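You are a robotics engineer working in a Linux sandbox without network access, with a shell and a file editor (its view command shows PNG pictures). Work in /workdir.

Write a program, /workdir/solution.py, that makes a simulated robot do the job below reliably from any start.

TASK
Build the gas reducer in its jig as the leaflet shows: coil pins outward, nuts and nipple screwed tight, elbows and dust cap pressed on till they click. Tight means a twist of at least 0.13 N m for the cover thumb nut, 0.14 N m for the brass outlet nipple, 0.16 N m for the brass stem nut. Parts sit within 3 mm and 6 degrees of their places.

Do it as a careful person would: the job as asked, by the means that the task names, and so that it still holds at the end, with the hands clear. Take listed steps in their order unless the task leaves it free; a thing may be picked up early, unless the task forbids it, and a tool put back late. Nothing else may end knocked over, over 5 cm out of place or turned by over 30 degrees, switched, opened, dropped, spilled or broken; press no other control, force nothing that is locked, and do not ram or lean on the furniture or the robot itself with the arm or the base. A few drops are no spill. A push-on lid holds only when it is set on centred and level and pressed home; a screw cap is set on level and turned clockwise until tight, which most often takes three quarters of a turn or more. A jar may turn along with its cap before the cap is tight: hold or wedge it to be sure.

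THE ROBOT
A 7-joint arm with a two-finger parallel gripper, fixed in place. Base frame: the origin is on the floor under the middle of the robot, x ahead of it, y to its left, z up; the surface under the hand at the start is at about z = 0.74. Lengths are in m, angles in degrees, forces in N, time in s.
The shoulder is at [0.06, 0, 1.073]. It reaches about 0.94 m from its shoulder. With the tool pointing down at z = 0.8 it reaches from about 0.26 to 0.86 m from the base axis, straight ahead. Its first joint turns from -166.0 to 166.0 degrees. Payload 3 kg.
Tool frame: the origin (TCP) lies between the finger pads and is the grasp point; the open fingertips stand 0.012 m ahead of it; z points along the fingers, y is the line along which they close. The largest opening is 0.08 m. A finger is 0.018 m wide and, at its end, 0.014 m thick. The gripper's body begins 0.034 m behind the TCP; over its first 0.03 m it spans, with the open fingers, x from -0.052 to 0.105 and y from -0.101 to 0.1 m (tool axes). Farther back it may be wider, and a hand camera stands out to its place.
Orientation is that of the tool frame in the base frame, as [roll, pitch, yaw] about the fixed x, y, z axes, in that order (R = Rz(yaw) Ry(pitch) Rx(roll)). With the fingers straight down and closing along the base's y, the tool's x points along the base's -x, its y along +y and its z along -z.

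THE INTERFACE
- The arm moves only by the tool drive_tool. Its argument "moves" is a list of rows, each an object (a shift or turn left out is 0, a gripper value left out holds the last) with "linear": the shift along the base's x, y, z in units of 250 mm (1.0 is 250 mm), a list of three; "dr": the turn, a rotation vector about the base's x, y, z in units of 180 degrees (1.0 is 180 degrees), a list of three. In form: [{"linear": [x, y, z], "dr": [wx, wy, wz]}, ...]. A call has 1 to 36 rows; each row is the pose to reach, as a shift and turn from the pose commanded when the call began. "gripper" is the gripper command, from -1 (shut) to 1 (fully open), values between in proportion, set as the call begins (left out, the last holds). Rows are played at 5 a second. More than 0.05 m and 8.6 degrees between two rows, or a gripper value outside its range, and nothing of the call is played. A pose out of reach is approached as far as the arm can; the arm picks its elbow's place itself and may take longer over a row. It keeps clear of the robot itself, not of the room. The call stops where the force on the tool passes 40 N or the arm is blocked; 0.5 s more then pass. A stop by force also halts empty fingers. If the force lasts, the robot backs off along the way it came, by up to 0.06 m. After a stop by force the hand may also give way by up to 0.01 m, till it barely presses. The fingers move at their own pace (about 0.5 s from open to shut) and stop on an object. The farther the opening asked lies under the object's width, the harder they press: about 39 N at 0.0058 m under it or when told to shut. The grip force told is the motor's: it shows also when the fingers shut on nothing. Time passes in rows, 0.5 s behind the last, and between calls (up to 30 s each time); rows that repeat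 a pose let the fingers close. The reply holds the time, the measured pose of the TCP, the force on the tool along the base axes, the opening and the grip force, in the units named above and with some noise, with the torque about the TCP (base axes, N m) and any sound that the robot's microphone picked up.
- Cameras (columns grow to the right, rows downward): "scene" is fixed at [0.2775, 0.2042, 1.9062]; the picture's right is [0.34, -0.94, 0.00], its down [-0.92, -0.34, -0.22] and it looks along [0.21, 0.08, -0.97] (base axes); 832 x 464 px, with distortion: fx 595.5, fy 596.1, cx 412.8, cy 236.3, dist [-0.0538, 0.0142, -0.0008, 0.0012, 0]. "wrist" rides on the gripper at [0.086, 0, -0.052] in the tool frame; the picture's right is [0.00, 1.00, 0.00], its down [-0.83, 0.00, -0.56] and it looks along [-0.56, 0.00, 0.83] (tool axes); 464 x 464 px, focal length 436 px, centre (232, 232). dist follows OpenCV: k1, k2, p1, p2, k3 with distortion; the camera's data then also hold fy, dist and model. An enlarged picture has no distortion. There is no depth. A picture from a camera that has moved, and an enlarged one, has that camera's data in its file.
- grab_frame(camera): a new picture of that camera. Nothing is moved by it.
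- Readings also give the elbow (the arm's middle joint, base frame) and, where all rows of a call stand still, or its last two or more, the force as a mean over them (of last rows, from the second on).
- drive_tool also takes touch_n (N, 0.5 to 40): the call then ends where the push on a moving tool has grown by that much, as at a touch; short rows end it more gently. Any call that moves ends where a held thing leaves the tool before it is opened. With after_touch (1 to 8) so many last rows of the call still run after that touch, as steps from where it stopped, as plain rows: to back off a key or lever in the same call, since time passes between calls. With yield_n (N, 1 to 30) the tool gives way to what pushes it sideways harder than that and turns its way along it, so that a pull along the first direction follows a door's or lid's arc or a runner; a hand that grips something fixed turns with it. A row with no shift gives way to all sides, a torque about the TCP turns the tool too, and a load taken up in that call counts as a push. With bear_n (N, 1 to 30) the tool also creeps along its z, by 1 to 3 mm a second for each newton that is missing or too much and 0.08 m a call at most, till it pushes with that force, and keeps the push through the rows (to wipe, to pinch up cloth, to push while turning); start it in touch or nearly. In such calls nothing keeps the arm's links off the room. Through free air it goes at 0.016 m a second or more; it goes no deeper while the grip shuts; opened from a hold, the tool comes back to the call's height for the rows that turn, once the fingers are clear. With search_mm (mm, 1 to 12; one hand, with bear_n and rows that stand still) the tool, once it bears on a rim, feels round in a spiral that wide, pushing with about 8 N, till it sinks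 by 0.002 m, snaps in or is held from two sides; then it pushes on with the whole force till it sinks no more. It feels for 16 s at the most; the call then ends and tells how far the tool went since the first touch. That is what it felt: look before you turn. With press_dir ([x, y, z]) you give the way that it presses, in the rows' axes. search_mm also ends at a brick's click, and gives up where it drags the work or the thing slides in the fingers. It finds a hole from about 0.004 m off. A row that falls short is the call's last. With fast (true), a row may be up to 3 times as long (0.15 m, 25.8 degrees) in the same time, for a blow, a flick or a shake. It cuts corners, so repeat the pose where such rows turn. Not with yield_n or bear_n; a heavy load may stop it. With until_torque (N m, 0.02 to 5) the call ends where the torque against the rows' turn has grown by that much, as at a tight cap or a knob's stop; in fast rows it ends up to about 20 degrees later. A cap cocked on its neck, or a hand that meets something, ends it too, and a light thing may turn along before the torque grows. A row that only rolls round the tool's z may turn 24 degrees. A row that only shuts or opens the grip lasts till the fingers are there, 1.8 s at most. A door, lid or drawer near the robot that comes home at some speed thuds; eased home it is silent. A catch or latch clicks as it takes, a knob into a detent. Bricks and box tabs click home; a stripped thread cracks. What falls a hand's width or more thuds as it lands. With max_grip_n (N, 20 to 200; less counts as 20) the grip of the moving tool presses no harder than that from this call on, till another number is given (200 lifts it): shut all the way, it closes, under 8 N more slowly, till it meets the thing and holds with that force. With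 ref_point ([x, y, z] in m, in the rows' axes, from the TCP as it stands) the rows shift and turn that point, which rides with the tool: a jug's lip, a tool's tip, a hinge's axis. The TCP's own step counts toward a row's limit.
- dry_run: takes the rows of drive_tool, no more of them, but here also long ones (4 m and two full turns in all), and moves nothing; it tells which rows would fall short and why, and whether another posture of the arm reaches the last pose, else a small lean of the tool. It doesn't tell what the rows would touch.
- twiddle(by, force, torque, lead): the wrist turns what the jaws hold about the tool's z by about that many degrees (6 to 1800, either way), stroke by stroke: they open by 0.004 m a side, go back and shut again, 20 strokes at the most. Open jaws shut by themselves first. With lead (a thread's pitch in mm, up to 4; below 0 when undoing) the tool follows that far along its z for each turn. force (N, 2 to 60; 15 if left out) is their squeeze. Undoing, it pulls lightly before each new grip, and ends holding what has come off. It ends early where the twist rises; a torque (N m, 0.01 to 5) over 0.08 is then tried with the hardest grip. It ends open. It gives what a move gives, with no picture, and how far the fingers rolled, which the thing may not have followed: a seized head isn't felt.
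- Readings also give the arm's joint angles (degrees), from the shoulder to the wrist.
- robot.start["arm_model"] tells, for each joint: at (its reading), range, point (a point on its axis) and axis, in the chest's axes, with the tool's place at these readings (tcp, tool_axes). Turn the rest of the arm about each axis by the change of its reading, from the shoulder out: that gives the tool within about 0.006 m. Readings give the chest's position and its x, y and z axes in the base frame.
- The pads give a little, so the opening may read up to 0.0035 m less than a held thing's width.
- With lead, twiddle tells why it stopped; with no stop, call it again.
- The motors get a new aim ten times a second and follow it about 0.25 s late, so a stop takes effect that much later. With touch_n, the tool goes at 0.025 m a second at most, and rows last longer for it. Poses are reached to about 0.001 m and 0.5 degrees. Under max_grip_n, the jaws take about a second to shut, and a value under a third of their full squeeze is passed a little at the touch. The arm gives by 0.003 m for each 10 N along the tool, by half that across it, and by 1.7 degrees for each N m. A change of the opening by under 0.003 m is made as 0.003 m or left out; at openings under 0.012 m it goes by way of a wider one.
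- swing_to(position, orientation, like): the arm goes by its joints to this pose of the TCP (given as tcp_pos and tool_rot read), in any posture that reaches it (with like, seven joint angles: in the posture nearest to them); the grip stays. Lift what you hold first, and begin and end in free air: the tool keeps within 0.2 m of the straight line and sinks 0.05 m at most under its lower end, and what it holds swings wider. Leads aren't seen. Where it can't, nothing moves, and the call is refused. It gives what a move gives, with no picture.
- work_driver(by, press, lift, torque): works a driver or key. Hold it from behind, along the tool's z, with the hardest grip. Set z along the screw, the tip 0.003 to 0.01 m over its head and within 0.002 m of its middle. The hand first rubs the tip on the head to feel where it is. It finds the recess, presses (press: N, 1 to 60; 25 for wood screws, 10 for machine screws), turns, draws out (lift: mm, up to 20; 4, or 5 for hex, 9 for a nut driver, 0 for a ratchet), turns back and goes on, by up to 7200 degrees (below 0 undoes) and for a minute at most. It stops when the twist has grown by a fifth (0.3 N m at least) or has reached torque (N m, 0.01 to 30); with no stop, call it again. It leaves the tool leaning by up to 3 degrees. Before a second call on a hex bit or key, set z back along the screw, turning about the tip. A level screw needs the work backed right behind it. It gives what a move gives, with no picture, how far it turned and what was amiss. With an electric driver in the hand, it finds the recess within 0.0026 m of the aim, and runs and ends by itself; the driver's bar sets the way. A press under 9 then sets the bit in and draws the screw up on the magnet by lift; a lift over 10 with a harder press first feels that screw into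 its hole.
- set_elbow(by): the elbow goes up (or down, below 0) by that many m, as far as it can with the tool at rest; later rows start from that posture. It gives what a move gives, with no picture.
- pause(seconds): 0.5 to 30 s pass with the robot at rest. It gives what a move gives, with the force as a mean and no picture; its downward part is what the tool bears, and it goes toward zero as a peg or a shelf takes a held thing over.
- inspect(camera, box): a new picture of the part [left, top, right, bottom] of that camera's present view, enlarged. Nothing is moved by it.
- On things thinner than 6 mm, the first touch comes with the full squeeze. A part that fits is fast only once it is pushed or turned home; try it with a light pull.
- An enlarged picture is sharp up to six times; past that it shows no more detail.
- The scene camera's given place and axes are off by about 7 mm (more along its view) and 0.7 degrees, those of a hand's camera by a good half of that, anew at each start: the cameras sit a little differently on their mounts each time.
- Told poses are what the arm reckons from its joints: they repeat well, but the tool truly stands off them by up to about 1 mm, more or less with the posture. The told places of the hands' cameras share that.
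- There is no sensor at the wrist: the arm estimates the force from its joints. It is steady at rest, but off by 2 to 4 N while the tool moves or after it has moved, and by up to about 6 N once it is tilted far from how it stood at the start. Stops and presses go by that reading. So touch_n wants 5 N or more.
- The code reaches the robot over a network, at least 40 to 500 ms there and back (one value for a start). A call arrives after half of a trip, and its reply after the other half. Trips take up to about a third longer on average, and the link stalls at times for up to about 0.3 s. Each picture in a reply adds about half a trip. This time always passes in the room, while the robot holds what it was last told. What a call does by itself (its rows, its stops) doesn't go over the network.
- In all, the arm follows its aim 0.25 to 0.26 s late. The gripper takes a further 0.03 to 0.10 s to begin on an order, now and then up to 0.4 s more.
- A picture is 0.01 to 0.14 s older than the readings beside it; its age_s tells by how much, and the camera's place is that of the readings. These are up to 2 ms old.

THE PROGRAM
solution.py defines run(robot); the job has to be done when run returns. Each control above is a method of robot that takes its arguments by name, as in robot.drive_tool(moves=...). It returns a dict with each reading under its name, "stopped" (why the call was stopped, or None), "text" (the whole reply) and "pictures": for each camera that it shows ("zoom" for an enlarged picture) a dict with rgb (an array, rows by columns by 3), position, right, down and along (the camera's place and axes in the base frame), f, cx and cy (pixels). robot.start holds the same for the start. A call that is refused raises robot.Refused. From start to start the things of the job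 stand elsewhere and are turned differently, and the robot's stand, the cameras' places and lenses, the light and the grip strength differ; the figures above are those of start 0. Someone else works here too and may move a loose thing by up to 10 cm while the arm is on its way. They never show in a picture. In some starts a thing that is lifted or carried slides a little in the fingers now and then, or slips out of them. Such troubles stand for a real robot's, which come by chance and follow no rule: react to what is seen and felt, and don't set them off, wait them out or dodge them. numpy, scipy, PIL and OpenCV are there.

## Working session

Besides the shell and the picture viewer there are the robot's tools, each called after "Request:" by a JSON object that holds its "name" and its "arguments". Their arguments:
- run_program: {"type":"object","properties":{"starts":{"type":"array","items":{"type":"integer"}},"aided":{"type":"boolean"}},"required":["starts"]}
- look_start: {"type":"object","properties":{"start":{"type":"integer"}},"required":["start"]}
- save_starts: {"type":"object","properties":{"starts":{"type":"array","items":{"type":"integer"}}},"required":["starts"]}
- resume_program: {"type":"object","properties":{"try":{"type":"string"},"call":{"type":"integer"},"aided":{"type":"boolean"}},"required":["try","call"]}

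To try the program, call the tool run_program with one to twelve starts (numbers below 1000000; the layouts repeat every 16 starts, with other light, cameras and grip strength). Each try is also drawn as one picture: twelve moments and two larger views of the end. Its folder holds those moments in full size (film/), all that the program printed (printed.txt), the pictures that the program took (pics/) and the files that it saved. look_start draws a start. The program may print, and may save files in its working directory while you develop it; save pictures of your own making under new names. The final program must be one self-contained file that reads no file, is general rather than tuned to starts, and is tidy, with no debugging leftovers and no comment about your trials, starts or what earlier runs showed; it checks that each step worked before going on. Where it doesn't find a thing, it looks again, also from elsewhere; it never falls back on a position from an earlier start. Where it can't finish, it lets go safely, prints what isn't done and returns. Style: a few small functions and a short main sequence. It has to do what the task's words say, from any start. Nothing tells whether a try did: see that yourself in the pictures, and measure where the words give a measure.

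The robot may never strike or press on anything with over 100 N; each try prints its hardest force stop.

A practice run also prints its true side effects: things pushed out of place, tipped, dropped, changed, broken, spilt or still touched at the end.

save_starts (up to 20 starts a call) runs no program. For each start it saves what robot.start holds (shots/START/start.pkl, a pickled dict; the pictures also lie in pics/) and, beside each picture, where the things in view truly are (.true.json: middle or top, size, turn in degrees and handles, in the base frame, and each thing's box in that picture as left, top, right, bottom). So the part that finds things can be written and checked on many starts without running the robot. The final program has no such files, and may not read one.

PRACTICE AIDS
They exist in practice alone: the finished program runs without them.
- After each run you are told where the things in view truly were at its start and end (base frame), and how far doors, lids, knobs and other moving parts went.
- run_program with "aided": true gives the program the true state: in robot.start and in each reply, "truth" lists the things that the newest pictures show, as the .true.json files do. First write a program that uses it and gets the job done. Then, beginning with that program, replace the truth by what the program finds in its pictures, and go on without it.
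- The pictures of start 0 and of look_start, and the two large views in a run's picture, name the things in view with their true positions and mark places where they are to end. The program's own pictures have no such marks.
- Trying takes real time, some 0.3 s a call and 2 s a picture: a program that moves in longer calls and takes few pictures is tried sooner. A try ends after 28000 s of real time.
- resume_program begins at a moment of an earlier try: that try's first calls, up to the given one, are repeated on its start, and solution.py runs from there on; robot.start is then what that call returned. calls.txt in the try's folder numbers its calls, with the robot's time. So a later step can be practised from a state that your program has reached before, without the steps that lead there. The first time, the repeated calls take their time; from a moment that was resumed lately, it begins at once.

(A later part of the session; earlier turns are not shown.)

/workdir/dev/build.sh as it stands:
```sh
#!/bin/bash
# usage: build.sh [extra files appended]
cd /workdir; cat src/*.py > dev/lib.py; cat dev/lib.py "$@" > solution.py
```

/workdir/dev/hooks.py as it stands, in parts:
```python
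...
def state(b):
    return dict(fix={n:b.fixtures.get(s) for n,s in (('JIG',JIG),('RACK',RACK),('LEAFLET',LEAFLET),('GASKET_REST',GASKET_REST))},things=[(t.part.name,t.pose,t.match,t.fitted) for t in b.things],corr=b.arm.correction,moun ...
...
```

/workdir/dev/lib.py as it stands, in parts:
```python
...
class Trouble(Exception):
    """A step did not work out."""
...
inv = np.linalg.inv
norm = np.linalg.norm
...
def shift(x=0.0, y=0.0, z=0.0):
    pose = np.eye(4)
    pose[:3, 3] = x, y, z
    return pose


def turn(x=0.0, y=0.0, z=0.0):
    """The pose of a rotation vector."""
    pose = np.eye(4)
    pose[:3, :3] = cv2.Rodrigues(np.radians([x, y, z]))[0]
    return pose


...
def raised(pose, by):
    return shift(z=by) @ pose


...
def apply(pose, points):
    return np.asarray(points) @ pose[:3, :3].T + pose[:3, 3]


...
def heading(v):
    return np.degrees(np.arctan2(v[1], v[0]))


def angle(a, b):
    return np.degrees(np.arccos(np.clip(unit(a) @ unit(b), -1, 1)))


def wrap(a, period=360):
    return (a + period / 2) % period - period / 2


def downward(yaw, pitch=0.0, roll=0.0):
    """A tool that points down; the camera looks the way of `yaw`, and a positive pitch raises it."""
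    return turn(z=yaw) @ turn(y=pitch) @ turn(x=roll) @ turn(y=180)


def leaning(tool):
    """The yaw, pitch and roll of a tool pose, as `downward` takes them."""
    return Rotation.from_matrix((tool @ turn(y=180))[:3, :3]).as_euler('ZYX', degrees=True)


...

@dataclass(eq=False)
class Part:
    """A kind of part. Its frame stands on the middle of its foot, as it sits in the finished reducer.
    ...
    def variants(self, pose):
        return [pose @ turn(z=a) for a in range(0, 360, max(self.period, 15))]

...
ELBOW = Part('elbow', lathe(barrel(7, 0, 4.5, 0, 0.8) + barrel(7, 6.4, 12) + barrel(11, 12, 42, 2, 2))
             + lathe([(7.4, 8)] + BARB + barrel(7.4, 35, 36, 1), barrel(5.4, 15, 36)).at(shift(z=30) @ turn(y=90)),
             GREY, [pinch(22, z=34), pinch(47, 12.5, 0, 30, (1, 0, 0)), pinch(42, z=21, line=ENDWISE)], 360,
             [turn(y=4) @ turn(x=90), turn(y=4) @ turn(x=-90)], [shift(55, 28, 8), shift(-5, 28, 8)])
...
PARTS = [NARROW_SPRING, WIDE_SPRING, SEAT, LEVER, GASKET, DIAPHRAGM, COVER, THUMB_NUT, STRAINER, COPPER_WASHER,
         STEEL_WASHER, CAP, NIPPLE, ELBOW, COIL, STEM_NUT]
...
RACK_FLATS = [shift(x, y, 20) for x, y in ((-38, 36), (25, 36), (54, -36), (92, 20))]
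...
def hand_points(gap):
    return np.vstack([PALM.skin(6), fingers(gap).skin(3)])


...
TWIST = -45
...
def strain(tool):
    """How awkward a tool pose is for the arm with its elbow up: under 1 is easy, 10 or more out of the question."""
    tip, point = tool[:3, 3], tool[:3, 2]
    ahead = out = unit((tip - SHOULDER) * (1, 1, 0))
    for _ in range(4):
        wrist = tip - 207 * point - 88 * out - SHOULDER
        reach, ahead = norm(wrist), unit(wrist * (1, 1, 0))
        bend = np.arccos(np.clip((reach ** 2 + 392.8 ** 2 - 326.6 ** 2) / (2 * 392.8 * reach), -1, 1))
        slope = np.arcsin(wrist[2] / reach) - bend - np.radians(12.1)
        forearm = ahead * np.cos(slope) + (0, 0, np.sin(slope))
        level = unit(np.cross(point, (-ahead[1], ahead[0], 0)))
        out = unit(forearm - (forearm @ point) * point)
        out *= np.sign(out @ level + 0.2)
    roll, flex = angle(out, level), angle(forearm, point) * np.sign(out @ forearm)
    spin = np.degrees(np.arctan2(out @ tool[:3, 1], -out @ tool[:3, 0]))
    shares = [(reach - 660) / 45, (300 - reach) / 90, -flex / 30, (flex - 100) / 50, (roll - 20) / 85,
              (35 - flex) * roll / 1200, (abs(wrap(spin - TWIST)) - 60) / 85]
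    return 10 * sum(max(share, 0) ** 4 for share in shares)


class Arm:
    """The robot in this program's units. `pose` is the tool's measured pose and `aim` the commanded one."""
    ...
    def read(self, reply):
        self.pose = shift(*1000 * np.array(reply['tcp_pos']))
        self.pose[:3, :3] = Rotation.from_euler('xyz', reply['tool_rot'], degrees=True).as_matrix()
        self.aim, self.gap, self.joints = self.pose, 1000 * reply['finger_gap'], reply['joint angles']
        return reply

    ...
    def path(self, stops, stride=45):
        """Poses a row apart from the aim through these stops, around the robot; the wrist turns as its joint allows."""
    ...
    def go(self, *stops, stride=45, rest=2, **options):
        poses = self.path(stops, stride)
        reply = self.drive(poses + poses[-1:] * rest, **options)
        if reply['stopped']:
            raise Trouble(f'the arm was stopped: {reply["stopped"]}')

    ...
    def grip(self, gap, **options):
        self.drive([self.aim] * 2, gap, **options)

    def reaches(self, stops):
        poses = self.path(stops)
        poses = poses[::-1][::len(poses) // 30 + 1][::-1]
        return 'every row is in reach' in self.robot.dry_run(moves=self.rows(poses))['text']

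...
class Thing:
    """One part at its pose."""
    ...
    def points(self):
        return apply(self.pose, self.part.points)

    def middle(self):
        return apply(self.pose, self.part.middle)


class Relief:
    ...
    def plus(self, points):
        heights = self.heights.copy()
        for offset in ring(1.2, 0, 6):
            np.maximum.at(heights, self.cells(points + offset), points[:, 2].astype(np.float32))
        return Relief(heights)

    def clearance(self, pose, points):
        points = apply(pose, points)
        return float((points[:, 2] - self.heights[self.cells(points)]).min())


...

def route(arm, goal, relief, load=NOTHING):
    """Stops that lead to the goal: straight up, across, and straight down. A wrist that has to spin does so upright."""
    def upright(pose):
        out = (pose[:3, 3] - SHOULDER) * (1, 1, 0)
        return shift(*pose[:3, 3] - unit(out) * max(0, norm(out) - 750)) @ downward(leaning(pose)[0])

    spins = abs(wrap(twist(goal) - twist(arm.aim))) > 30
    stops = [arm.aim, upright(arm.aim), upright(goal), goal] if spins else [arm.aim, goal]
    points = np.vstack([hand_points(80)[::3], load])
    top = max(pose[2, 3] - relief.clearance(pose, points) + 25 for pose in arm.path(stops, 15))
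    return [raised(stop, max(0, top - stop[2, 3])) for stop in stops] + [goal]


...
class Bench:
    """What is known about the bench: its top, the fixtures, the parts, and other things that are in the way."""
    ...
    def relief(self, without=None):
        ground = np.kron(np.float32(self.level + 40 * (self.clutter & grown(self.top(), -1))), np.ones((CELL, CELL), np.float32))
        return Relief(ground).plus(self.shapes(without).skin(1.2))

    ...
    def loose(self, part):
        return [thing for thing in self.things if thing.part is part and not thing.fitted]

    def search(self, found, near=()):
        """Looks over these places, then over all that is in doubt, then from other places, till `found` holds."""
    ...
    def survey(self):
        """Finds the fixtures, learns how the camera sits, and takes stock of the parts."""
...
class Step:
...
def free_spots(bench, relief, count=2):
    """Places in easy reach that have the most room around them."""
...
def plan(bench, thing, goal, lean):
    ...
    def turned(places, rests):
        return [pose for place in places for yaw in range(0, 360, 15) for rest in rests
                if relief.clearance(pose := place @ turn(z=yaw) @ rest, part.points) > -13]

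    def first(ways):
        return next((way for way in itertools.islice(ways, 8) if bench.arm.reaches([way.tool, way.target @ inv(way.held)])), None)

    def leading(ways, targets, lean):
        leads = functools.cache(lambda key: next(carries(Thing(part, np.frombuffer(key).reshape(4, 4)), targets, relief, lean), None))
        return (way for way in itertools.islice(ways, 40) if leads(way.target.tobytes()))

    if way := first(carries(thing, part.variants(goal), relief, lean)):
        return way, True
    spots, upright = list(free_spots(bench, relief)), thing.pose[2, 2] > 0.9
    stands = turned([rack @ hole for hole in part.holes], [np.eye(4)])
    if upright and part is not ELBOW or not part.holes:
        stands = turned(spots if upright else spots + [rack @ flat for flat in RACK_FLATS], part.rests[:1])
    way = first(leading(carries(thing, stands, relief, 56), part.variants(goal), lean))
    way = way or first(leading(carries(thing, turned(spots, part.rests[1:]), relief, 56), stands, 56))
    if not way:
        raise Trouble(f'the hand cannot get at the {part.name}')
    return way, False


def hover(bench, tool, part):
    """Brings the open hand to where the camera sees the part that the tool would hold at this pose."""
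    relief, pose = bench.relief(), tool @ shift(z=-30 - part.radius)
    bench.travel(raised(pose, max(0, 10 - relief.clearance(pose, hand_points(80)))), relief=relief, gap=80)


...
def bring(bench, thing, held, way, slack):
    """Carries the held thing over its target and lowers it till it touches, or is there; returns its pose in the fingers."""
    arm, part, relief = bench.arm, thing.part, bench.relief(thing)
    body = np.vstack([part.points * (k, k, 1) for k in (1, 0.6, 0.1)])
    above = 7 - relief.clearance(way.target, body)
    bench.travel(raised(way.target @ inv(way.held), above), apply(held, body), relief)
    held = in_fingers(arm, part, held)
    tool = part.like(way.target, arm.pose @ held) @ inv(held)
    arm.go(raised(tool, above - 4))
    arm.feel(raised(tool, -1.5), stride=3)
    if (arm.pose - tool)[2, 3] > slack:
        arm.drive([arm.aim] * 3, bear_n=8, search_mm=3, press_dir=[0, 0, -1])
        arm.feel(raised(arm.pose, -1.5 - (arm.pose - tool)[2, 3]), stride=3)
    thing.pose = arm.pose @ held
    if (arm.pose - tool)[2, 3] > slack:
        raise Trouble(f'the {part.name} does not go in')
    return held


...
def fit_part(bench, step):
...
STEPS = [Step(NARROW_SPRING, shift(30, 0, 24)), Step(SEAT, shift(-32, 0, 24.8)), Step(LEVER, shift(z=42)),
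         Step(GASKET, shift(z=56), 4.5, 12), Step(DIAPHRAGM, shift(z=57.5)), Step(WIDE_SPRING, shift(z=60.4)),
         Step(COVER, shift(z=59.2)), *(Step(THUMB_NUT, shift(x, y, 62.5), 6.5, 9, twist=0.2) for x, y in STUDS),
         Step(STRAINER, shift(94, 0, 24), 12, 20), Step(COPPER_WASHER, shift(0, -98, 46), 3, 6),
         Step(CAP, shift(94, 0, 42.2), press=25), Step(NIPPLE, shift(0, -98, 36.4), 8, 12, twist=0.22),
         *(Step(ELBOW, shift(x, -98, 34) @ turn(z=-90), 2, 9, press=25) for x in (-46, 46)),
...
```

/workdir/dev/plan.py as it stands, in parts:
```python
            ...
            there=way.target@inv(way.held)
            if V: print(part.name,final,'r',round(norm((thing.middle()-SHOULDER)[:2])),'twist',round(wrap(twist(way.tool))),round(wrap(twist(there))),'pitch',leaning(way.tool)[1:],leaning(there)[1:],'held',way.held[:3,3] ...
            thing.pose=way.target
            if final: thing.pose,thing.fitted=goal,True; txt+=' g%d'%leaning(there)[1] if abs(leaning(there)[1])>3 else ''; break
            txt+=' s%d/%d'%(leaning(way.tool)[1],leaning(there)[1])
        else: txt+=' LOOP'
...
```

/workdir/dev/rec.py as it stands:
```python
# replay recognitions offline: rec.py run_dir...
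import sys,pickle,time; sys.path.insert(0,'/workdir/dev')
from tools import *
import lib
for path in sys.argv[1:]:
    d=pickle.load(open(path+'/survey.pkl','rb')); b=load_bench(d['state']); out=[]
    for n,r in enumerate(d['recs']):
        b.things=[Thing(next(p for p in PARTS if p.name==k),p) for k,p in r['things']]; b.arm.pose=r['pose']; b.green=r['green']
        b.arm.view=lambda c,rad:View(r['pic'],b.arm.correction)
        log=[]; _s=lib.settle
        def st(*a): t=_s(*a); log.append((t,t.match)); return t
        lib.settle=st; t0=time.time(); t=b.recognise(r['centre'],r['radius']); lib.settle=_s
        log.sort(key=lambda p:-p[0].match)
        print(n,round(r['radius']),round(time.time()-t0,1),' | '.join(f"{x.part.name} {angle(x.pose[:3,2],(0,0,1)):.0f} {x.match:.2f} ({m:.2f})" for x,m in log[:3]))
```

```bash
cd /workdir && python - <<'E'
p='src/f_bench.py'; s=open(p).read()
a=s.index('@dataclass\nclass Carry'); b=s.index('def route(')
s=s[:a]+'''@dataclass(order=True)
class Carry:
    """A way to move a thing: the tool's pose for taking it, its pose and width in the fingers, and where it goes."""
    effort: float
    tool: np.ndarray = field(compare=False)
    held: np.ndarray = field(compare=False)
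    width: float = field(compare=False)
    target: np.ndarray = field(compare=False)
    unchecked: np.ndarray = field(compare=False, default=None)

    def end(self):
        return self.target @ inv(self.held)


def opening(width):
    return int(min(width + 7, 80))


def grasps(thing):
    """The ways to pinch a thing: (effort, tool, the variant of its pose, width, point between the pads)."""
    part = thing.part
    for pose, (rank, (width, point, line)), side in itertools.product(part.variants(thing.pose), enumerate(part.pinches), (1, -1)):
        line, point = side * pose[:3, :3] @ line, apply(pose, point)
        if abs(line[2]) < 0.14:
            level = shift(*point) @ downward(heading(line) - 90, 0, np.degrees(np.arcsin(line[2])))
            for pitch in (0, 12, -12, 24, -24, 36, -36, 44, 50):
                yield 2 * rank + abs(pitch) / 10 + 10 * abs(line[2]), level @ turn(y=pitch) @ shift(z=-3), pose, width, point


def lifted(tool, width, relief):
    """The tool's pose, raised as far as it takes for the open hand to be clear of everything."""
    return raised(tool, max(0, 1 - relief.clearance(tool, hand_points(opening(width)))))


def on_pads(point):
    return abs(point[0]) < 8 and point[2] < 11.5


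def carries(thing, targets, relief, lean):
    """The ways to bring a thing to one of the targets with the tool leaning at most so much there, the best first."""
    queue, here, targets = [], relief.plus(thing.points()), np.reshape(targets, (-1, 4, 4))
    for effort, tool, pose, width, point in grasps(thing):
        ends = targets @ inv(pose) @ tool
        leans = np.degrees(np.arccos(np.clip(-ends[:, 2, 2], -1, 1)))
        if (leans < lean).any() and (more := strain(tool)) < 10 and on_pads(point := apply(inv(tool := lifted(tool, width, here)), point)):
            efforts = effort + more + leans / 10 + abs(wrap(heading(ends[:, :3, 1].T) - heading(tool[:3, 1]))) / 200
            queue += [Carry(efforts[i], tool, inv(tool) @ pose, width, targets[i], point) for i in np.flatnonzero(leans < lean)]
    heapq.heapify(queue)
    while queue:
        way = heapq.heappop(queue)
        if way.unchecked is None:
            yield way
        elif (more := strain(way.end())) < 10:
            slip = inv(way.end()) @ lifted(way.end(), way.width, relief)
            tool, point = way.tool @ slip, apply(inv(slip), way.unchecked)
            if on_pads(point) and here.clearance(tool, hand_points(opening(way.width))) > 0.5:
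                effort = way.effort + more + norm(point - (0, 0, 3)) / 4
                heapq.heappush(queue, Carry(effort, tool, inv(slip) @ way.held, way.width, way.target))


'''+s[b:]
open(p,'w').write(s)
p='src/e_arm.py'; s=open(p).read()
s=s.replace("(abs(wrap(spin - TWIST)) - 60) / 85]","(abs(wrap(spin - TWIST)) - 75) / 78]")
open(p,'w').write(s)
p='src/h_work.py'; s=open(p).read()
a=s.index('    def first(ways)'); b=s.index('def hover(')
s=s[:a]+'''    def first(ways):
        return next((way for way in itertools.islice(ways, 8) if bench.arm.reaches([way.tool, way.end()])), None)

    def leading(ways, count, targets, lean):
        """Those of the first ways after which one of these targets can be reached, the easiest pair first."""
        pairs = [(way, next(carries(Thing(part, way.target), targets, relief, lean), None)) for way in itertools.islice(ways, count)]
        return [way for _, way in sorted((way.effort + after.effort, way) for way, after in pairs if after)]

    if way := first(carries(thing, part.variants(goal), relief, lean)):
        return way, True
    spots, upright = list(free_spots(bench, relief)), thing.pose[2, 2] > 0.9
    stands = turned([rack @ hole for hole in part.holes], [np.eye(4)])
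    if upright and part is not ELBOW or not part.holes:
        stands = turned(spots if upright else spots + [rack @ flat for flat in RACK_FLATS], part.rests[:1])
    way = first(leading(carries(thing, stands, relief, 56), 8, part.variants(goal), lean))
    if not way or way.effort > 16:
        way = first(leading(carries(thing, turned(spots, part.rests[1:]), relief, 56), 48, stands, 56)) or way
    if not way:
        raise Trouble(f'the hand cannot get at the {part.name}')
    return way, False


'''+s[b:]
s=s.replace("raised(way.target @ inv(way.held), above)","raised(way.end(), above)")
open(p,'w').write(s)
p='dev/plan.py'; s=open(p).read()
s=s.replace("'t %.1f'%(time.time()-t0))","'e %.1f t %.1f'%(way.effort,time.time()-t0))").replace("txt+=' s%d/%d'%(leaning(way.tool)[1],leaning(there)[1])","txt+=' s%d/%d e%d'%(leaning(way.tool)[1],leaning(there)[1],way.effort)")
open(p,'w').write(s)
E
cat >> dev/hooks.py <<'E'
_plan=plan
def plan(bench,thing,goal,lean):
    t0=time.process_time(); way,final=_plan(bench,thing,goal,lean)
    print('== plan',thing.part.name,final,'t',bench.arm.robot.t,'at',thing.middle(),'tilt',round(angle(thing.pose[:3,2],(0,0,1))),'tool',leaning(way.tool),'->',way.target[:3,3],leaning(way.end()),'held',way.held[:3,3],'w',way.width,'e %.1f cpu %.1f'%(way.effort,time.process_time()-t0))
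    return way,final
_bring=bring
def bring(bench,thing,held,way,slack):
    try: return _bring(bench,thing,held,way,slack)
    finally: print('  placed off',(thing.pose-way.target)[:3,3],'jig z',round(thing.pose[2,3]-bench.level,1))
def surveyed(robot):
    b=Bench(Arm(robot)); keep=[]
    _c=b.chart
    def chart(v): keep.append(v.picture); return _c(v)
    b.chart=chart
    try:
        b.survey(); b.search(lambda: all(len(b.loose(p))>=sum(s.part is p for s in STEPS) for p in PARTS))
    finally: pickle.dump(dict(state=state(b),recs=RECS,views=keep),open('survey.pkl','wb'))
    print(sorted((t.part.name,round(t.match,2)) for t in b.things),robot.t)
    return b
E
cat > dev/t4.py <<'E'
@quiet
def run(robot):
    b=surveyed(robot)
    for i in (15,14,11,12,19-2,18,19,7):
        try: fit_part(b,STEPS[i])
        except Trouble as e:
            print('TROUBLE',e); b.arm.grip(min(b.arm.gap+8,80)); b.arm.go(raised(b.arm.aim,60))
E
bash dev/build.sh dev/hooks.py dev/t4.py; python dev/plan.py -v runs/015_start5 | grep -E "lever|nipple|elbow|runs"; python -c "
import sys; sys.path.insert(0,'dev')
from lib import *
print([(i,s.part.name) for i,s in enumerate(STEPS)])"
```

```text
lever True r 405 twist -3 88 pitch [-0.  0.] [-0. -0.] held [12. -0. 14.] w 11.2 strain 0.0 3.1 e 5.0 t 0.1
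nipple False r 390 twist -80 -111 pitch [-0. -0.] [-0.  0.] held [-42.   0.   3.] w 15.9 strain 0.0 0.0 e 0.6 t 2.1
nipple False r 592 twist 69 -80 pitch [50.  0.] [-42.  -0.] held [24.  0. 37.] w 15.9 strain 0.0 0.1 e 10.9 t 0.5
nipple True r 644 twist -110 -91 pitch [-0. -0.] [0. 0.] held [ 0. -0. 45.] w 15.9 strain 0.0 0.0 e 0.0 t 0.2
elbow False r 721 twist -30 -97 pitch [-0.  4.] [0. 4.] held [-30.  12.   6.] w 47 strain 0.0 0.0 e 4.5 t 1.3
elbow False r 633 twist 87 -90 pitch [50. -6.] [-40.  -0.] held [ 14. -12.  30.] w 47 strain 0.0 0.0 e 14.0 t 0.2
elbow True r 683 twist -89 -85 pitch [-0. -0.] [0. 0.] held [  0. -13.  33.] w 47 strain 0.0 0.0 e 2.2 t 0.1
elbow False r 724 twist -30 -97 pitch [-0.  4.] [0. 4.] held [-30.  12.   6.] w 47 strain 0.0 0.0 e 4.5 t 1.3
elbow False r 633 twist 87 -90 pitch [50. -6.] [-40.  -0.] held [ 14. -12.  30.] w 47 strain 0.0 0.0 e 14.0 t 0.3
elbow True r 683 twist -89 -97 pitch [-0. -0.] [0. 0.] held [ -0. -13.  34.] w 47 strain 0.0 0.0 e 2.3 t 0.1
runs/015_start5 10 s: valve seat g-11; thumb nut MISSING; thumb nut MISSING; nipple s0/0 e0 s49/-41 e10; elbow s0/0 e4 s49/-39 e14; elbow s0/0 e4 s49/-39 e14
[(0, 'narrow spring'), (1, 'valve seat'), (2, 'lever'), (3, 'gasket'), (4, 'diaphragm'), (5, 'wide spring'), (6, 'cover'), (7, 'thumb nut'), (8, 'thumb nut'), (9, 'thumb nut'), (10, 'thumb nut'), (11, 'strainer'), (12, 'copper washer'), (13, 'dust cap'), (14, 'nipple'), (15, 'elbow'), (16, 'elbow'), (17, 'coil'), (18, 'steel washer'), (19, 'stem nut')]
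```

```bash
cd /workdir && cat > dev/t4.py <<'E'
@quiet
def run(robot):
    x=round(robot.start['tcp_pos'][0],2)
    seq={0.31:(12,14,15),0.49:(0,1,2,3,4,5,6,7),0.18:(17,18,19,11),0.22:(11,13,15,16)}[x]
    b=surveyed(robot)
    for i in seq:
        try: fit_part(b,STEPS[i])
        except Trouble as e:
            print('TROUBLE',e); b.arm.grip(min(b.arm.gap+8,80)); b.arm.go(raised(b.arm.aim,60))
E
bash dev/build.sh dev/hooks.py dev/t4.py
```

```text
(no output)
```

Request:
{"name": "run_program", "arguments": {"starts": [5,1,3,0]}}

```text
start 5: the program ran to its end; ended at 405 s after 251 calls; force stops 0; side effects: none; picture: runs/016_start5/film.png
truly, at the start (base frame, m): brass valve seat middle [0.797, 0.267, 0.749], turned 103.0 degrees; narrow lever spring middle [0.555, 0.499, 0.749], turned 112.0 degrees; rocker lever middle [0.441, 0.138, 0.746], turned 23.0 degrees; lugged cover gasket middle [0.187, 0.432, 0.753], turned -46.0 degrees; main diaphragm middle [0.344, 0.604, 0.748], turned -49.0 degrees; wide cover spring middle [0.722, 0.356, 0.75], turned 1.0 degrees; domed cover middle [0.16, 0.675, 0.754], turned 111.0 degrees; copper outlet washer middle [0.595, 0.242, 0.77], turned -45.0 degrees; gauze inlet strainer middle [0.711, 0.045, 0.755], turned -65.0 degrees; blue reducer coil middle [0.563, 0.039, 0.76], turned 67.0 degrees; steel coil washer middle [0.633, 0.204, 0.77], turned -45.0 degrees; cover thumb nut middle [0.617, 0.072, 0.748], turned -30.0 degrees; cover thumb nut middle [0.583, 0.134, 0.748], turned 170.0 degrees; cover thumb nut middle [0.326, 0.253, 0.748], turned 111.0 degrees; cover thumb nut middle [0.881, 0.193, 0.748], turned -165.0 degrees; water elbow middle [0.738, 0.257, 0.75], turned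 -38.0 degrees
truly, at the end (base frame, m): brass valve seat middle [0.797, 0.267, 0.749], turned 103.0 degrees; narrow lever spring middle [0.555, 0.499, 0.749], turned 112.0 degrees; rocker lever middle [0.441, 0.138, 0.746], turned 23.0 degrees; main diaphragm middle [0.344, 0.604, 0.748], turned -49.0 degrees; wide cover spring middle [0.722, 0.356, 0.75], turned 1.0 degrees; domed cover middle [0.16, 0.675, 0.754], turned 111.0 degrees; copper outlet washer middle [0.391, 0.319, 0.787], turned -44.0 degrees; gauze inlet strainer middle [0.711, 0.045, 0.755], turned -65.0 degrees; blue reducer coil middle [0.563, 0.039, 0.76], turned 67.0 degrees; steel coil washer middle [0.631, 0.206, 0.77], turned -45.0 degrees; cover thumb nut middle [0.617, 0.072, 0.748], turned -30.0 degrees; cover thumb nut middle [0.583, 0.134, 0.748], turned 170.0 degrees; cover thumb nut middle [0.326, 0.253, 0.748], turned 111.0 degrees; cover thumb nut middle [0.881, 0.193, 0.748], turned -165.0 degrees; water elbow middle [0.738, 0.257, 0.75], turned -38.0 degrees; water elbow middle [0.349, 0.343, 0.793], turned -45.0 degrees

start 1: the program ran to its end; ended at 418 s after 263 calls; force stops 2, the hardest at 40 N; side effects: none; picture: runs/016_start1/film.png
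truly, at the start (base frame, m): brass valve seat middle [0.714, -0.131, 0.749], turned -19.0 degrees; narrow lever spring middle [0.783, -0.095, 0.749], turned -62.0 degrees; rocker lever middle [0.485, -0.01, 0.746], turned -53.0 degrees; lugged cover gasket middle [0.222, 0.358, 0.753], turned -48.0 degrees; main diaphragm middle [0.357, 0.557, 0.748], turned 143.0 degrees; wide cover spring middle [0.351, 0.166, 0.75], turned 93.0 degrees; domed cover middle [0.085, 0.521, 0.754], turned 25.0 degrees; copper outlet washer middle [0.631, 0.136, 0.77], turned -45.0 degrees; gauze inlet strainer middle [0.6, 0.367, 0.755], turned 103.0 degrees; blue reducer coil middle [0.275, 0.217, 0.76], turned 69.0 degrees; steel coil washer middle [0.668, 0.099, 0.77], turned -45.0 degrees; cover thumb nut middle [0.717, -0.039, 0.748], turned 12.0 degrees; cover thumb nut middle [0.544, -0.069, 0.748], turned 35.0 degrees; cover thumb nut middle [0.434, 0.057, 0.748], turned 62.0 degrees; cover thumb nut middle [0.466, 0.084, 0.748], turned -166.0 degrees; water elbow middle [0.566, 0.111, 0.75], turned 125.0 degrees
truly, at the end (base frame, m): domed cover middle [0.495, 0.283, 0.813], turned 45.0 degrees; copper outlet washer middle [0.631, 0.136, 0.77], turned -45.0 degrees; gauze inlet strainer middle [0.6, 0.367, 0.755], turned 103.0 degrees; steel coil washer middle [0.668, 0.099, 0.77], turned -45.0 degrees; cover thumb nut middle [0.717, -0.039, 0.748], turned 12.0 degrees; cover thumb nut middle [0.589, -0.141, 0.748], turned 33.0 degrees; water elbow middle [0.566, 0.111, 0.75], turned 125.0 degrees; water elbow middle [0.894, 0.104, 0.75], turned -166.0 degrees; brass outlet nipple middle [0.696, 0.246, 0.749], turned 109.0 degrees; inlet dust cap middle [0.809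, 0.143, 0.752], turned 159.0 degrees; brass stem nut middle [0.588, 0.018, 0.748], turned -82.0 degrees; drilled parts block middle [0.707, 0.099, 0.756], turned -45.0 degrees; bare reducer casting middle [0.474, 0.271, 0.79], turned -45.0 degrees

start 3: the program ran to its end; ended at 406 s after 163 calls; force stops 0; side effects: none; picture: runs/016_start3/film.png
truly, at the start (base frame, m): brass valve seat middle [0.776, 0.214, 0.749], turned 148.0 degrees; narrow lever spring middle [0.553, 0.013, 0.749], turned -18.0 degrees; rocker lever middle [0.459, 0.165, 0.746], turned 17.0 degrees; lugged cover gasket middle [0.13, 0.49, 0.753], turned -40.0 degrees; main diaphragm middle [0.241, 0.631, 0.748], turned 46.0 degrees; wide cover spring middle [0.69, 0.099, 0.75], turned 52.0 degrees; domed cover middle [0.074, 0.703, 0.754], turned 30.0 degrees; copper outlet washer middle [0.56, 0.277, 0.77], turned -45.0 degrees; gauze inlet strainer middle [0.434, 0.077, 0.755], turned 18.0 degrees; blue reducer coil middle [0.573, 0.449, 0.76], turned 32.0 degrees; steel coil washer middle [0.597, 0.24, 0.77], turned -45.0 degrees; cover thumb nut middle [0.681, 0.037, 0.748], turned -60.0 degrees; cover thumb nut middle [0.18, 0.374, 0.748], turned 123.0 degrees; cover thumb nut middle [0.53, 0.076, 0.748], turned -81.0 degrees; cover thumb nut middle [0.345, 0.201, 0.748], turned -160.0 degrees; water elbow middle [0.501, 0.524, 0.75], turned 110.0 degrees
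truly, at the end (base frame, m): brass valve seat middle [0.776, 0.214, 0.749], turned 148.0 degrees; narrow lever spring middle [0.553, 0.013, 0.749], turned -18.0 degrees; rocker lever middle [0.459, 0.165, 0.746], turned 17.0 degrees; lugged cover gasket middle [0.13, 0.49, 0.753], turned -40.0 degrees; main diaphragm middle [0.241, 0.631, 0.748], turned 46.0 degrees; wide cover spring middle [0.69, 0.099, 0.75], turned 52.0 degrees; domed cover middle [0.074, 0.703, 0.754], turned 30.0 degrees; copper outlet washer middle [0.56, 0.278, 0.77], turned -45.0 degrees; gauze inlet strainer middle [0.491, 0.357, 0.787], turned 17.0 degrees; blue reducer coil middle [0.573, 0.449, 0.76], turned 32.0 degrees; steel coil washer middle [0.353, 0.496, 0.787], turned -40.0 degrees; cover thumb nut middle [0.681, 0.037, 0.748], turned -60.0 degrees; cover thumb nut middle [0.18, 0.374, 0.748], turned 123.0 degrees; cover thumb nut middle [0.53, 0.076, 0.748], turned -81.0 degrees; cover thumb nut middle [0.345, 0.201, 0.748], turned -160.0 degrees; water elbow middle [0.501, 0.524, 0.75], turned 110.0 degrees

start 0: the program ran to its end; ended at 154 s after 95 calls; force stops 0; side effects: none; picture: runs/016_start0/film.png
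truly, at the start (base frame, m): brass valve seat middle [0.69, -0.011, 0.749], turned 5.0 degrees; narrow lever spring middle [0.505, 0.212, 0.749], turned 70.0 degrees; rocker lever middle [0.606, 0.08, 0.746], turned 161.0 degrees; lugged cover gasket middle [0.221, 0.484, 0.753], turned -35.0 degrees; main diaphragm middle [0.341, 0.606, 0.748], turned -48.0 degrees; wide cover spring middle [0.541, 0.25, 0.75], turned 120.0 degrees; domed cover middle [0.163, 0.707, 0.754], turned -62.0 degrees; copper outlet washer middle [0.637, 0.267, 0.77], turned -44.0 degrees; gauze inlet strainer middle [0.653, 0.421, 0.746], turned 135.0 degrees; blue reducer coil middle [0.455, 0.168, 0.76], turned -83.0 degrees; steel coil washer middle [0.675, 0.23, 0.77], turned -44.0 degrees; cover thumb nut middle [0.39, 0.231, 0.748], turned 50.0 degrees; cover thumb nut middle [0.76, -0.052, 0.748], turned -18.0 degrees; cover thumb nut middle [0.707, 0.059, 0.748], turned 162.0 degrees; cover thumb nut middle [0.553, 0.161, 0.748], turned 99.0 degrees; water elbow middle [0.868, 0.289, 0.75], turned -54.0 degrees
truly, at the end (base frame, m): brass valve seat middle [0.69, -0.011, 0.749], turned 5.0 degrees; rocker lever middle [0.606, 0.08, 0.746], turned 161.0 degrees; lugged cover gasket middle [0.221, 0.484, 0.753], turned -35.0 degrees; main diaphragm middle [0.341, 0.606, 0.748], turned -48.0 degrees; wide cover spring middle [0.541, 0.25, 0.75], turned 120.0 degrees; domed cover middle [0.163, 0.707, 0.754], turned -62.0 degrees; copper outlet washer middle [0.637, 0.267, 0.77], turned -44.0 degrees; steel coil washer middle [0.675, 0.23, 0.77], turned -44.0 degrees; cover thumb nut middle [0.76, -0.052, 0.748], turned -18.0 degrees; cover thumb nut middle [0.707, 0.059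, 0.748], turned 162.0 degrees; cover thumb nut middle [0.553, 0.161, 0.748], turned 99.0 degrees; water elbow middle [0.868, 0.289, 0.75], turned -54.0 degrees; water elbow middle [0.844, 0.366, 0.75], turned -42.0 degrees; inlet dust cap middle [0.562, 0.358, 0.794], turned -28.0 degrees; brass stem nut middle [0.901, 0.149, 0.748], turned -179.0 degrees; bare reducer casting middle [0.474, 0.412, 0.79], turned -45.0 degrees
```

```bash
cd /workdir; grep -v "^ rec\|^   m[1-4] " runs/016_start5/log.txt | cut -c1-420
```

```text
calib [-2.58 -2.63 -0.53 -0.   -0.04 -0.11  1.37 -0.01 -2.07  0.38  0.09  0.15] 0.4667733411715388
[('coil', 0.71), ('copper washer', 1.0), ('cover', 0.6), ('diaphragm', 0.7), ('dust cap', 0.55), ('elbow', 0.26), ('elbow', 0.29), ('gasket', 0.53), ('lever', 0.56), ('narrow spring', 0.39), ('nipple', 0.21), ('steel washer', 1.0), ('stem nut', 0.71), ('strainer', 0.7), ('thumb nut', 0.47), ('thumb nut', 0.51), ('thumb nut', 0.55), ('valve seat', 0.67), ('wide spring', 0.38)] 252.0
== plan copper washer True t 252.0 at [595.09 243.06 769.26] tilt 0 tool [75. -0. -0.] -> [389.8  320.77 788.36] [74.92  0.03 -0.04] held [-0.   0.  12.2] w 25 e 2.1 cpu 0.5
   m36 d [-0.13 -0.11  0.  ] [ 0. -0. -0.] match 0.8
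    #166 drive {'gripper': -0.2} t 261.2 [595.  243.2 800.9] F [-1.9, 0.1, 0.2] gap 31.5 0.1 j [ 28  32  -4 118   4  30 -53] 
    #167 drive {'touch_n': 8} t 262.9 [595.2 244.  780.3] F [-1.1, 0.4, 0.6] gap 31.5 0.2 j [ 28  34  -3 118   4  28 -53] 
    #168 drive {'gripper': -1.0} t 264.1 [595.2 244.  780.3] F [-1.4, 0.1, 0.4] gap 22.9 40.2 j [ 28  34  -3 118   4  28 -53] 
   m37 d [-0.09 -0.05 -0.23] [ 0.14 -0.24  0.  ] match 0.78
   m38 d [ 0.52 -0.05 -0.19] [ 0.13 -0.26 -0.  ] match 0.78
   m39 d [ 2.82  0.19 -1.49] [ 0.21 -1.86 -0.01] match 0.61
    #172 drive {'touch_n': 8} t 269.6 [390.2 320.6 800. ] F [-0.9, -1.5, 2.2] gap 22.9 39.8 j [ 45  18   0 144   0  18 -31] 
  placed off [ 0.16 -0.37 -0.08] jig z 48.9
    #173 drive {'gripper': -0.2} t 270.7 [390.1 320.7 800. ] F [-1.8, 0.1, 3.2] gap 31.7 0.2 j [ 45  18   0 144   0  18 -31] 
   m40 d [ 0.02 -0.22 -0.12] [-0.23 -0.09 -0.  ] match 0.77
  RESULT copper washer True [ 0.03 -0.23 -0.12] [-0.23 -0.09 -0.  ] 0.77
== plan nipple False t 273.4 at [284.14 320.67 749.17] tilt 92 tool [133.28   0.     0.  ] -> [662.05  -4.32 750.24] [105.  -0.   0.] held [-41.97  -0.     2.81] w 15.9 e 0.5 cpu 1.8
   m41 d [-0.46  0.42  0.  ] [-0.   -0.    0.89] match 0.4
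    #180 drive {'gripper': -0.45} t 280.9 [290.5 312.5 784.8] F [-1.9, -1.1, 0.7] gap 22.1 0.2 j [ 43  15   8 156 -12  10 -72] 
    #181 drive {'touch_n': 8} t 283.0 [289.9 312.2 752.9] F [-0.3, -0.5, 0.5] gap 22.1 0.1 j [ 47  22   3 154 -15   5 -69] 
    #182 drive {'gripper': -1.0} t 284.2 [289.9 312.1 752.8] F [0.0, -0.7, 0.3] gap 14.5 40.2 j [ 47  22   3 154 -15   5 -69] 
   m42 d [ 0.54  0.09 -0.21] [ 0.    0.92 -0.16] match 0.44
   m43 d [-2.86  0.12 -0.39] [-0.02 -5.37 -0.29] match 0.42
   m44 d [ 0.59 -0.49 -0.13] [ 0.07 -2.25  0.19] match 0.37
    #187 drive {'touch_n': 8} t 292.8 [672.5 -44.6 752.9] F [-1.4, -0.5, 0.4] gap 14.5 40.1 j [   1   41   -5  110    8   29 -115] stopped in row 2: TOUCH
  placed off [-0.24 -0.08  0.05] jig z 10.9
    #188 drive {'gripper': -0.45} t 293.9 [672.5 -44.7 752.9] F [-1.1, -0.3, 0.4] gap 22.5 0.1 j [   1   41   -5  110    8   29 -115] 
   m45 d [-0.04  0.67  0.04] [ 0.07  0.03 -0.22] match 0.36
  RESULT nipple False [0.07 0.7  0.09] [ 0.07  0.03 -0.22] 0.36
== plan nipple False t 296.9 at [669.78 -34.08 749.34] tilt 92 tool [105.18 -36.    -0.25] -> [641.76 275.59 747.96] [105.    55.78  -0.  ] held [-32.03   0.02  30.34] w 15.9 e 10.4 cpu 0.5
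   m46 d [-0.07  1.05  0.01] [-0.   -0.   -0.21] match 0.43
    #195 drive {'gripper': -0.45} t 302.2 [673.4 -47.8 787.7] F [-1.0, -0.7, -0.7] gap 22.3 0.0 j [ -21   46   10   96   28   60 -136] 
    #196 drive {'touch_n': 8} t 304.3 [674.  -47.3 756.4] F [0.8, -0.5, -0.1] gap 22.3 0.1 j [ -20   49    9   94   29   59 -138] 
    #197 drive {'gripper': -1.0} t 305.6 [673.7 -47.2 756.2] F [-0.1, 0.8, -0.9] gap 14.7 40.1 j [ -20   49    9   94   29   58 -138] 
    #198 drive {} t 307.3 [673.9 -48.3 829.7] F [1.2, -1.2, -1.6] gap 0.0 29.8 j [ -11   34    4  107   18   47 -126] stopped in row 5: the held thing left the tool; the commanded pose is now the measured one
  placed off [  20.53 -280.56    2.34] jig z 10.9
TROUBLE the arm was stopped: stopped in row 5: the held thing left the tool; the commanded pose is now the measured one
    #199 drive {'gripper': -0.8} t 308.5 [673.9 -48.3 829.7] F [-1.4, 0.9, -1.1] gap 8.0 0.0 j [ -11   34    4  106   18   47 -126] 
== plan elbow False t 310.0 at [661.81 396.83 749.48] tilt 90 tool [63.28 -0.    4.  ] -> [ 33.   553.53 750.35] [-180.    0.    4.] held [-30.    12.26   6.4 ] w 47 e 4.5 cpu 1.1
   m47 d [-0.02  0.37  0.01] [0.  0.  0.5] match 0.28
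    #204 drive {'gripper': 0.35} t 317.9 [658.7 388.7 785.6] F [-0.6, 0.0, 0.1] gap 54.0 0.0 j [ 33  52  -1  82   6  48 -35] 
    #205 drive {'touch_n': 8} t 320.0 [658.6 389.1 755.8] F [0.3, -0.7, -0.3] gap 54.0 0.1 j [ 33  56  -1  80   6  46 -35] 
    #206 drive {'gripper': -1.0} t 321.3 [658.5 389.1 755.8] F [-0.3, -0.2, -0.1] gap 46.2 39.7 j [ 33  56  -1  80   6  46 -35] 
   m48 d [-1.21  0.18  1.01] [-2.97  0.04 -1.02] match 0.37
   m49 d [ 0.94  0.67 -0.06] [-0.65 -3.84  0.2 ] match 0.36
   m50 d [-1.93  0.16  0.37] [-2.02 -6.48 -0.72] match 0.34
    #211 drive {'touch_n': 8} t 330.2 [ 64.2 566.7 756.6] F [0.3, -1.7, 2.3] gap 46.0 40.2 j [ 67  38  20 119 -27  28 -71] 
  placed off [ 0.35  0.3  -0.17] jig z 10.8
    #212 drive {'gripper': 0.35} t 331.5 [ 64.  566.7 755.7] F [0.4, -0.8, -0.7] gap 54.0 0.0 j [ 67  38  20 119 -27  28 -71] 
   m51 d [-0.71  0.91 -2.59] [-4.    0.48 -0.45] match 0.42
  RESULT elbow False [-0.79  1.17 -1.55] [-4.    0.48 -0.45] 0.42
== plan elbow False t 334.3 at [ 54.35 566.3  749.29] tilt 90 tool [-4.83 49.83 -6.32] -> [730.15 187.2  747.36] [105.   -40.01  -0.  ] held [ 13.88 -12.    30.51] w 47 e 14.0 cpu 0.2
   m52 d [-0.02 -0.23 -0.  ] [ 0.    0.   -1.05] match 0.24
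    #220 drive {'gripper': 0.35} t 345.0 [ 67.5 567.3 788.4] F [-1.4, 0.8, -0.2] gap 54.0 0.1 j [ 65  41  14 109  47  59  43] 
    #221 drive {'touch_n': 8} t 347.1 [ 67.  567.  757.9] F [-0.8, 1.2, -0.8] gap 54.0 0.1 j [ 65  45  14 107  47  57  42] 
    #222 drive {'gripper': -1.0} t 348.9 [ 67.3 567.3 757.9] F [-0.4, -0.5, 0.4] gap 46.0 39.7 j [ 65  45  14 107  47  57  42] 
   m53 d [ 0.6  -1.05  0.79] [ 1.17 -4.62  0.62] match 0.37
   m54 d [-0.67 -1.01  0.75] [-0.8  -0.98  1.06] match 0.14
   m55 d [-1.06  1.36 -0.11] [-0.63  1.14 -1.23] match 0.19
    #227 drive {'touch_n': 8} t 361.3 [720.7 175.4 793.5] F [0.6, -0.3, -1.1] gap 46.0 40.2 j [  -8   52   19   88   25   52 -118] stopped in row 3: TOUCH
    #228 drive {'bear_n': 8, 'search_mm': 3, 'press_dir': [0, 0, -1]} t 368.0 [717.3 179.6 780.3] F [0.3, 0.7, -0.6] gap 46.0 39.8 j [  -8   53   20   88   25   51 -119] the tool went since the first touch: [-0.0034, 0.004, -0.0129] | stopped in row 3: it sank and bears again, or is held from two sides; the commanded pose is now the measured one
    #229 drive {'touch_n': 8} t 368.9 [717.4 179.5 780.3] F [-0.1, 0.8, 1.6] gap 46.0 40.4 j [  -8   53   20   88   25   51 -119] 
  placed off [-2.71  4.46  0.13] jig z 8.1
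    #230 drive {'gripper': 0.35} t 370.1 [717.4 179.7 778. ] F [0.5, 0.4, -1.0] gap 54.0 0.1 j [  -8   53   20   88   25   51 -119] 
   m56 d [-0.08 -0.56 -0.15] [5.98 2.41 1.2 ] match 0.32
  RESULT elbow False [-1.06  1.87 -0.13] [5.98 2.41 1.2 ] 0.32
== plan elbow True t 373.0 at [715.26 187.97 768.36] tilt 1 tool [15.41 -0.    0.88] -> [357.32 353.33 775.33] [44.92  0.62 -0.05] held [-0.36  0.   37.  ] w 22 e 0.4 cpu 0.1
   m57 d [ 0.49 -0.21  0.  ] [-0.   -0.    0.41] match 0.32
    #238 drive {'gripper': -0.28} t 381.3 [728.6 189.3 813.9] F [-0.2, -0.6, -0.8] gap 29.0 0.1 j [ 28  46 -15  91  16  45  -5] 
    #239 drive {'touch_n': 8} t 383.4 [728.3 189.8 784.9] F [0.0, -0.1, 0.5] gap 29.0 0.0 j [ 28  49 -14  90  16  43  -5] 
    #240 drive {'gripper': -1.0} t 384.6 [728.2 189.8 784.7] F [-0.8, -0.9, 0.9] gap 21.0 40.1 j [ 28  49 -14  90  16  43  -5] 
   m58 d [0.13 0.53 0.98] [ 0.63  2.86 -0.05] match 0.4
   m59 d [-3.25 -0.32  0.6 ] [ 0.48 -3.79  0.05] match 0.4
   m60 d [0.6  0.12 1.01] [0.57 2.83 0.  ] match 0.41
    #244 drive {'touch_n': 8} t 391.9 [357.5 352.9 822.9] F [-1.4, -0.8, 1.3] gap 21.0 39.7 j [ 57  14  -6 146   6  18   1] stopped in row 4: TOUCH
    #245 drive {'bear_n': 8, 'search_mm': 3, 'press_dir': [0, 0, -1]} t 395.6 [357.7 352.3 812.1] F [0.2, 0.3, 1.5] gap 21.0 39.9 j [ 56  16  -6 145   6  17   0] the tool went since the first touch: [0.0001, -0.0005, -0.0106] | stopped in row 3: it sank and bears again, or is held from two sides; the commanded pose is now the measured one
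    #246 drive {'touch_n': 8} t 396.5 [357.8 352.3 812. ] F [-0.4, -0.3, 1.9] gap 21.0 39.9 j [ 56  16  -6 145   6  17   0] 
  placed off [-0.13 -1.49 -1.7 ] jig z 34.3
    #247 drive {'bear_n': 25} t 399.6 [358.1 353.  810.8] F [-6.8, -7.2, 25.0] gap 21.0 39.7 j [ 56  16  -5 145   6  16   0] heard: snap
    #248 drive {'gripper': -0.28} t 401.1 [358.4 353.5 810.7] F [0.6, -0.1, 0.1] gap 29.0 0.2 j [ 56  16  -5 145   6  17   0] 
   m61 d [-0.35 -0.91 -1.02] [-1.81  2.65  0.3 ] match 0.35
  RESULT elbow True [-1.38 -1.54 -1.68] [-1.81  2.65  0.3 ] 0.35
END real 475 cpu 65 robot 404.5
```

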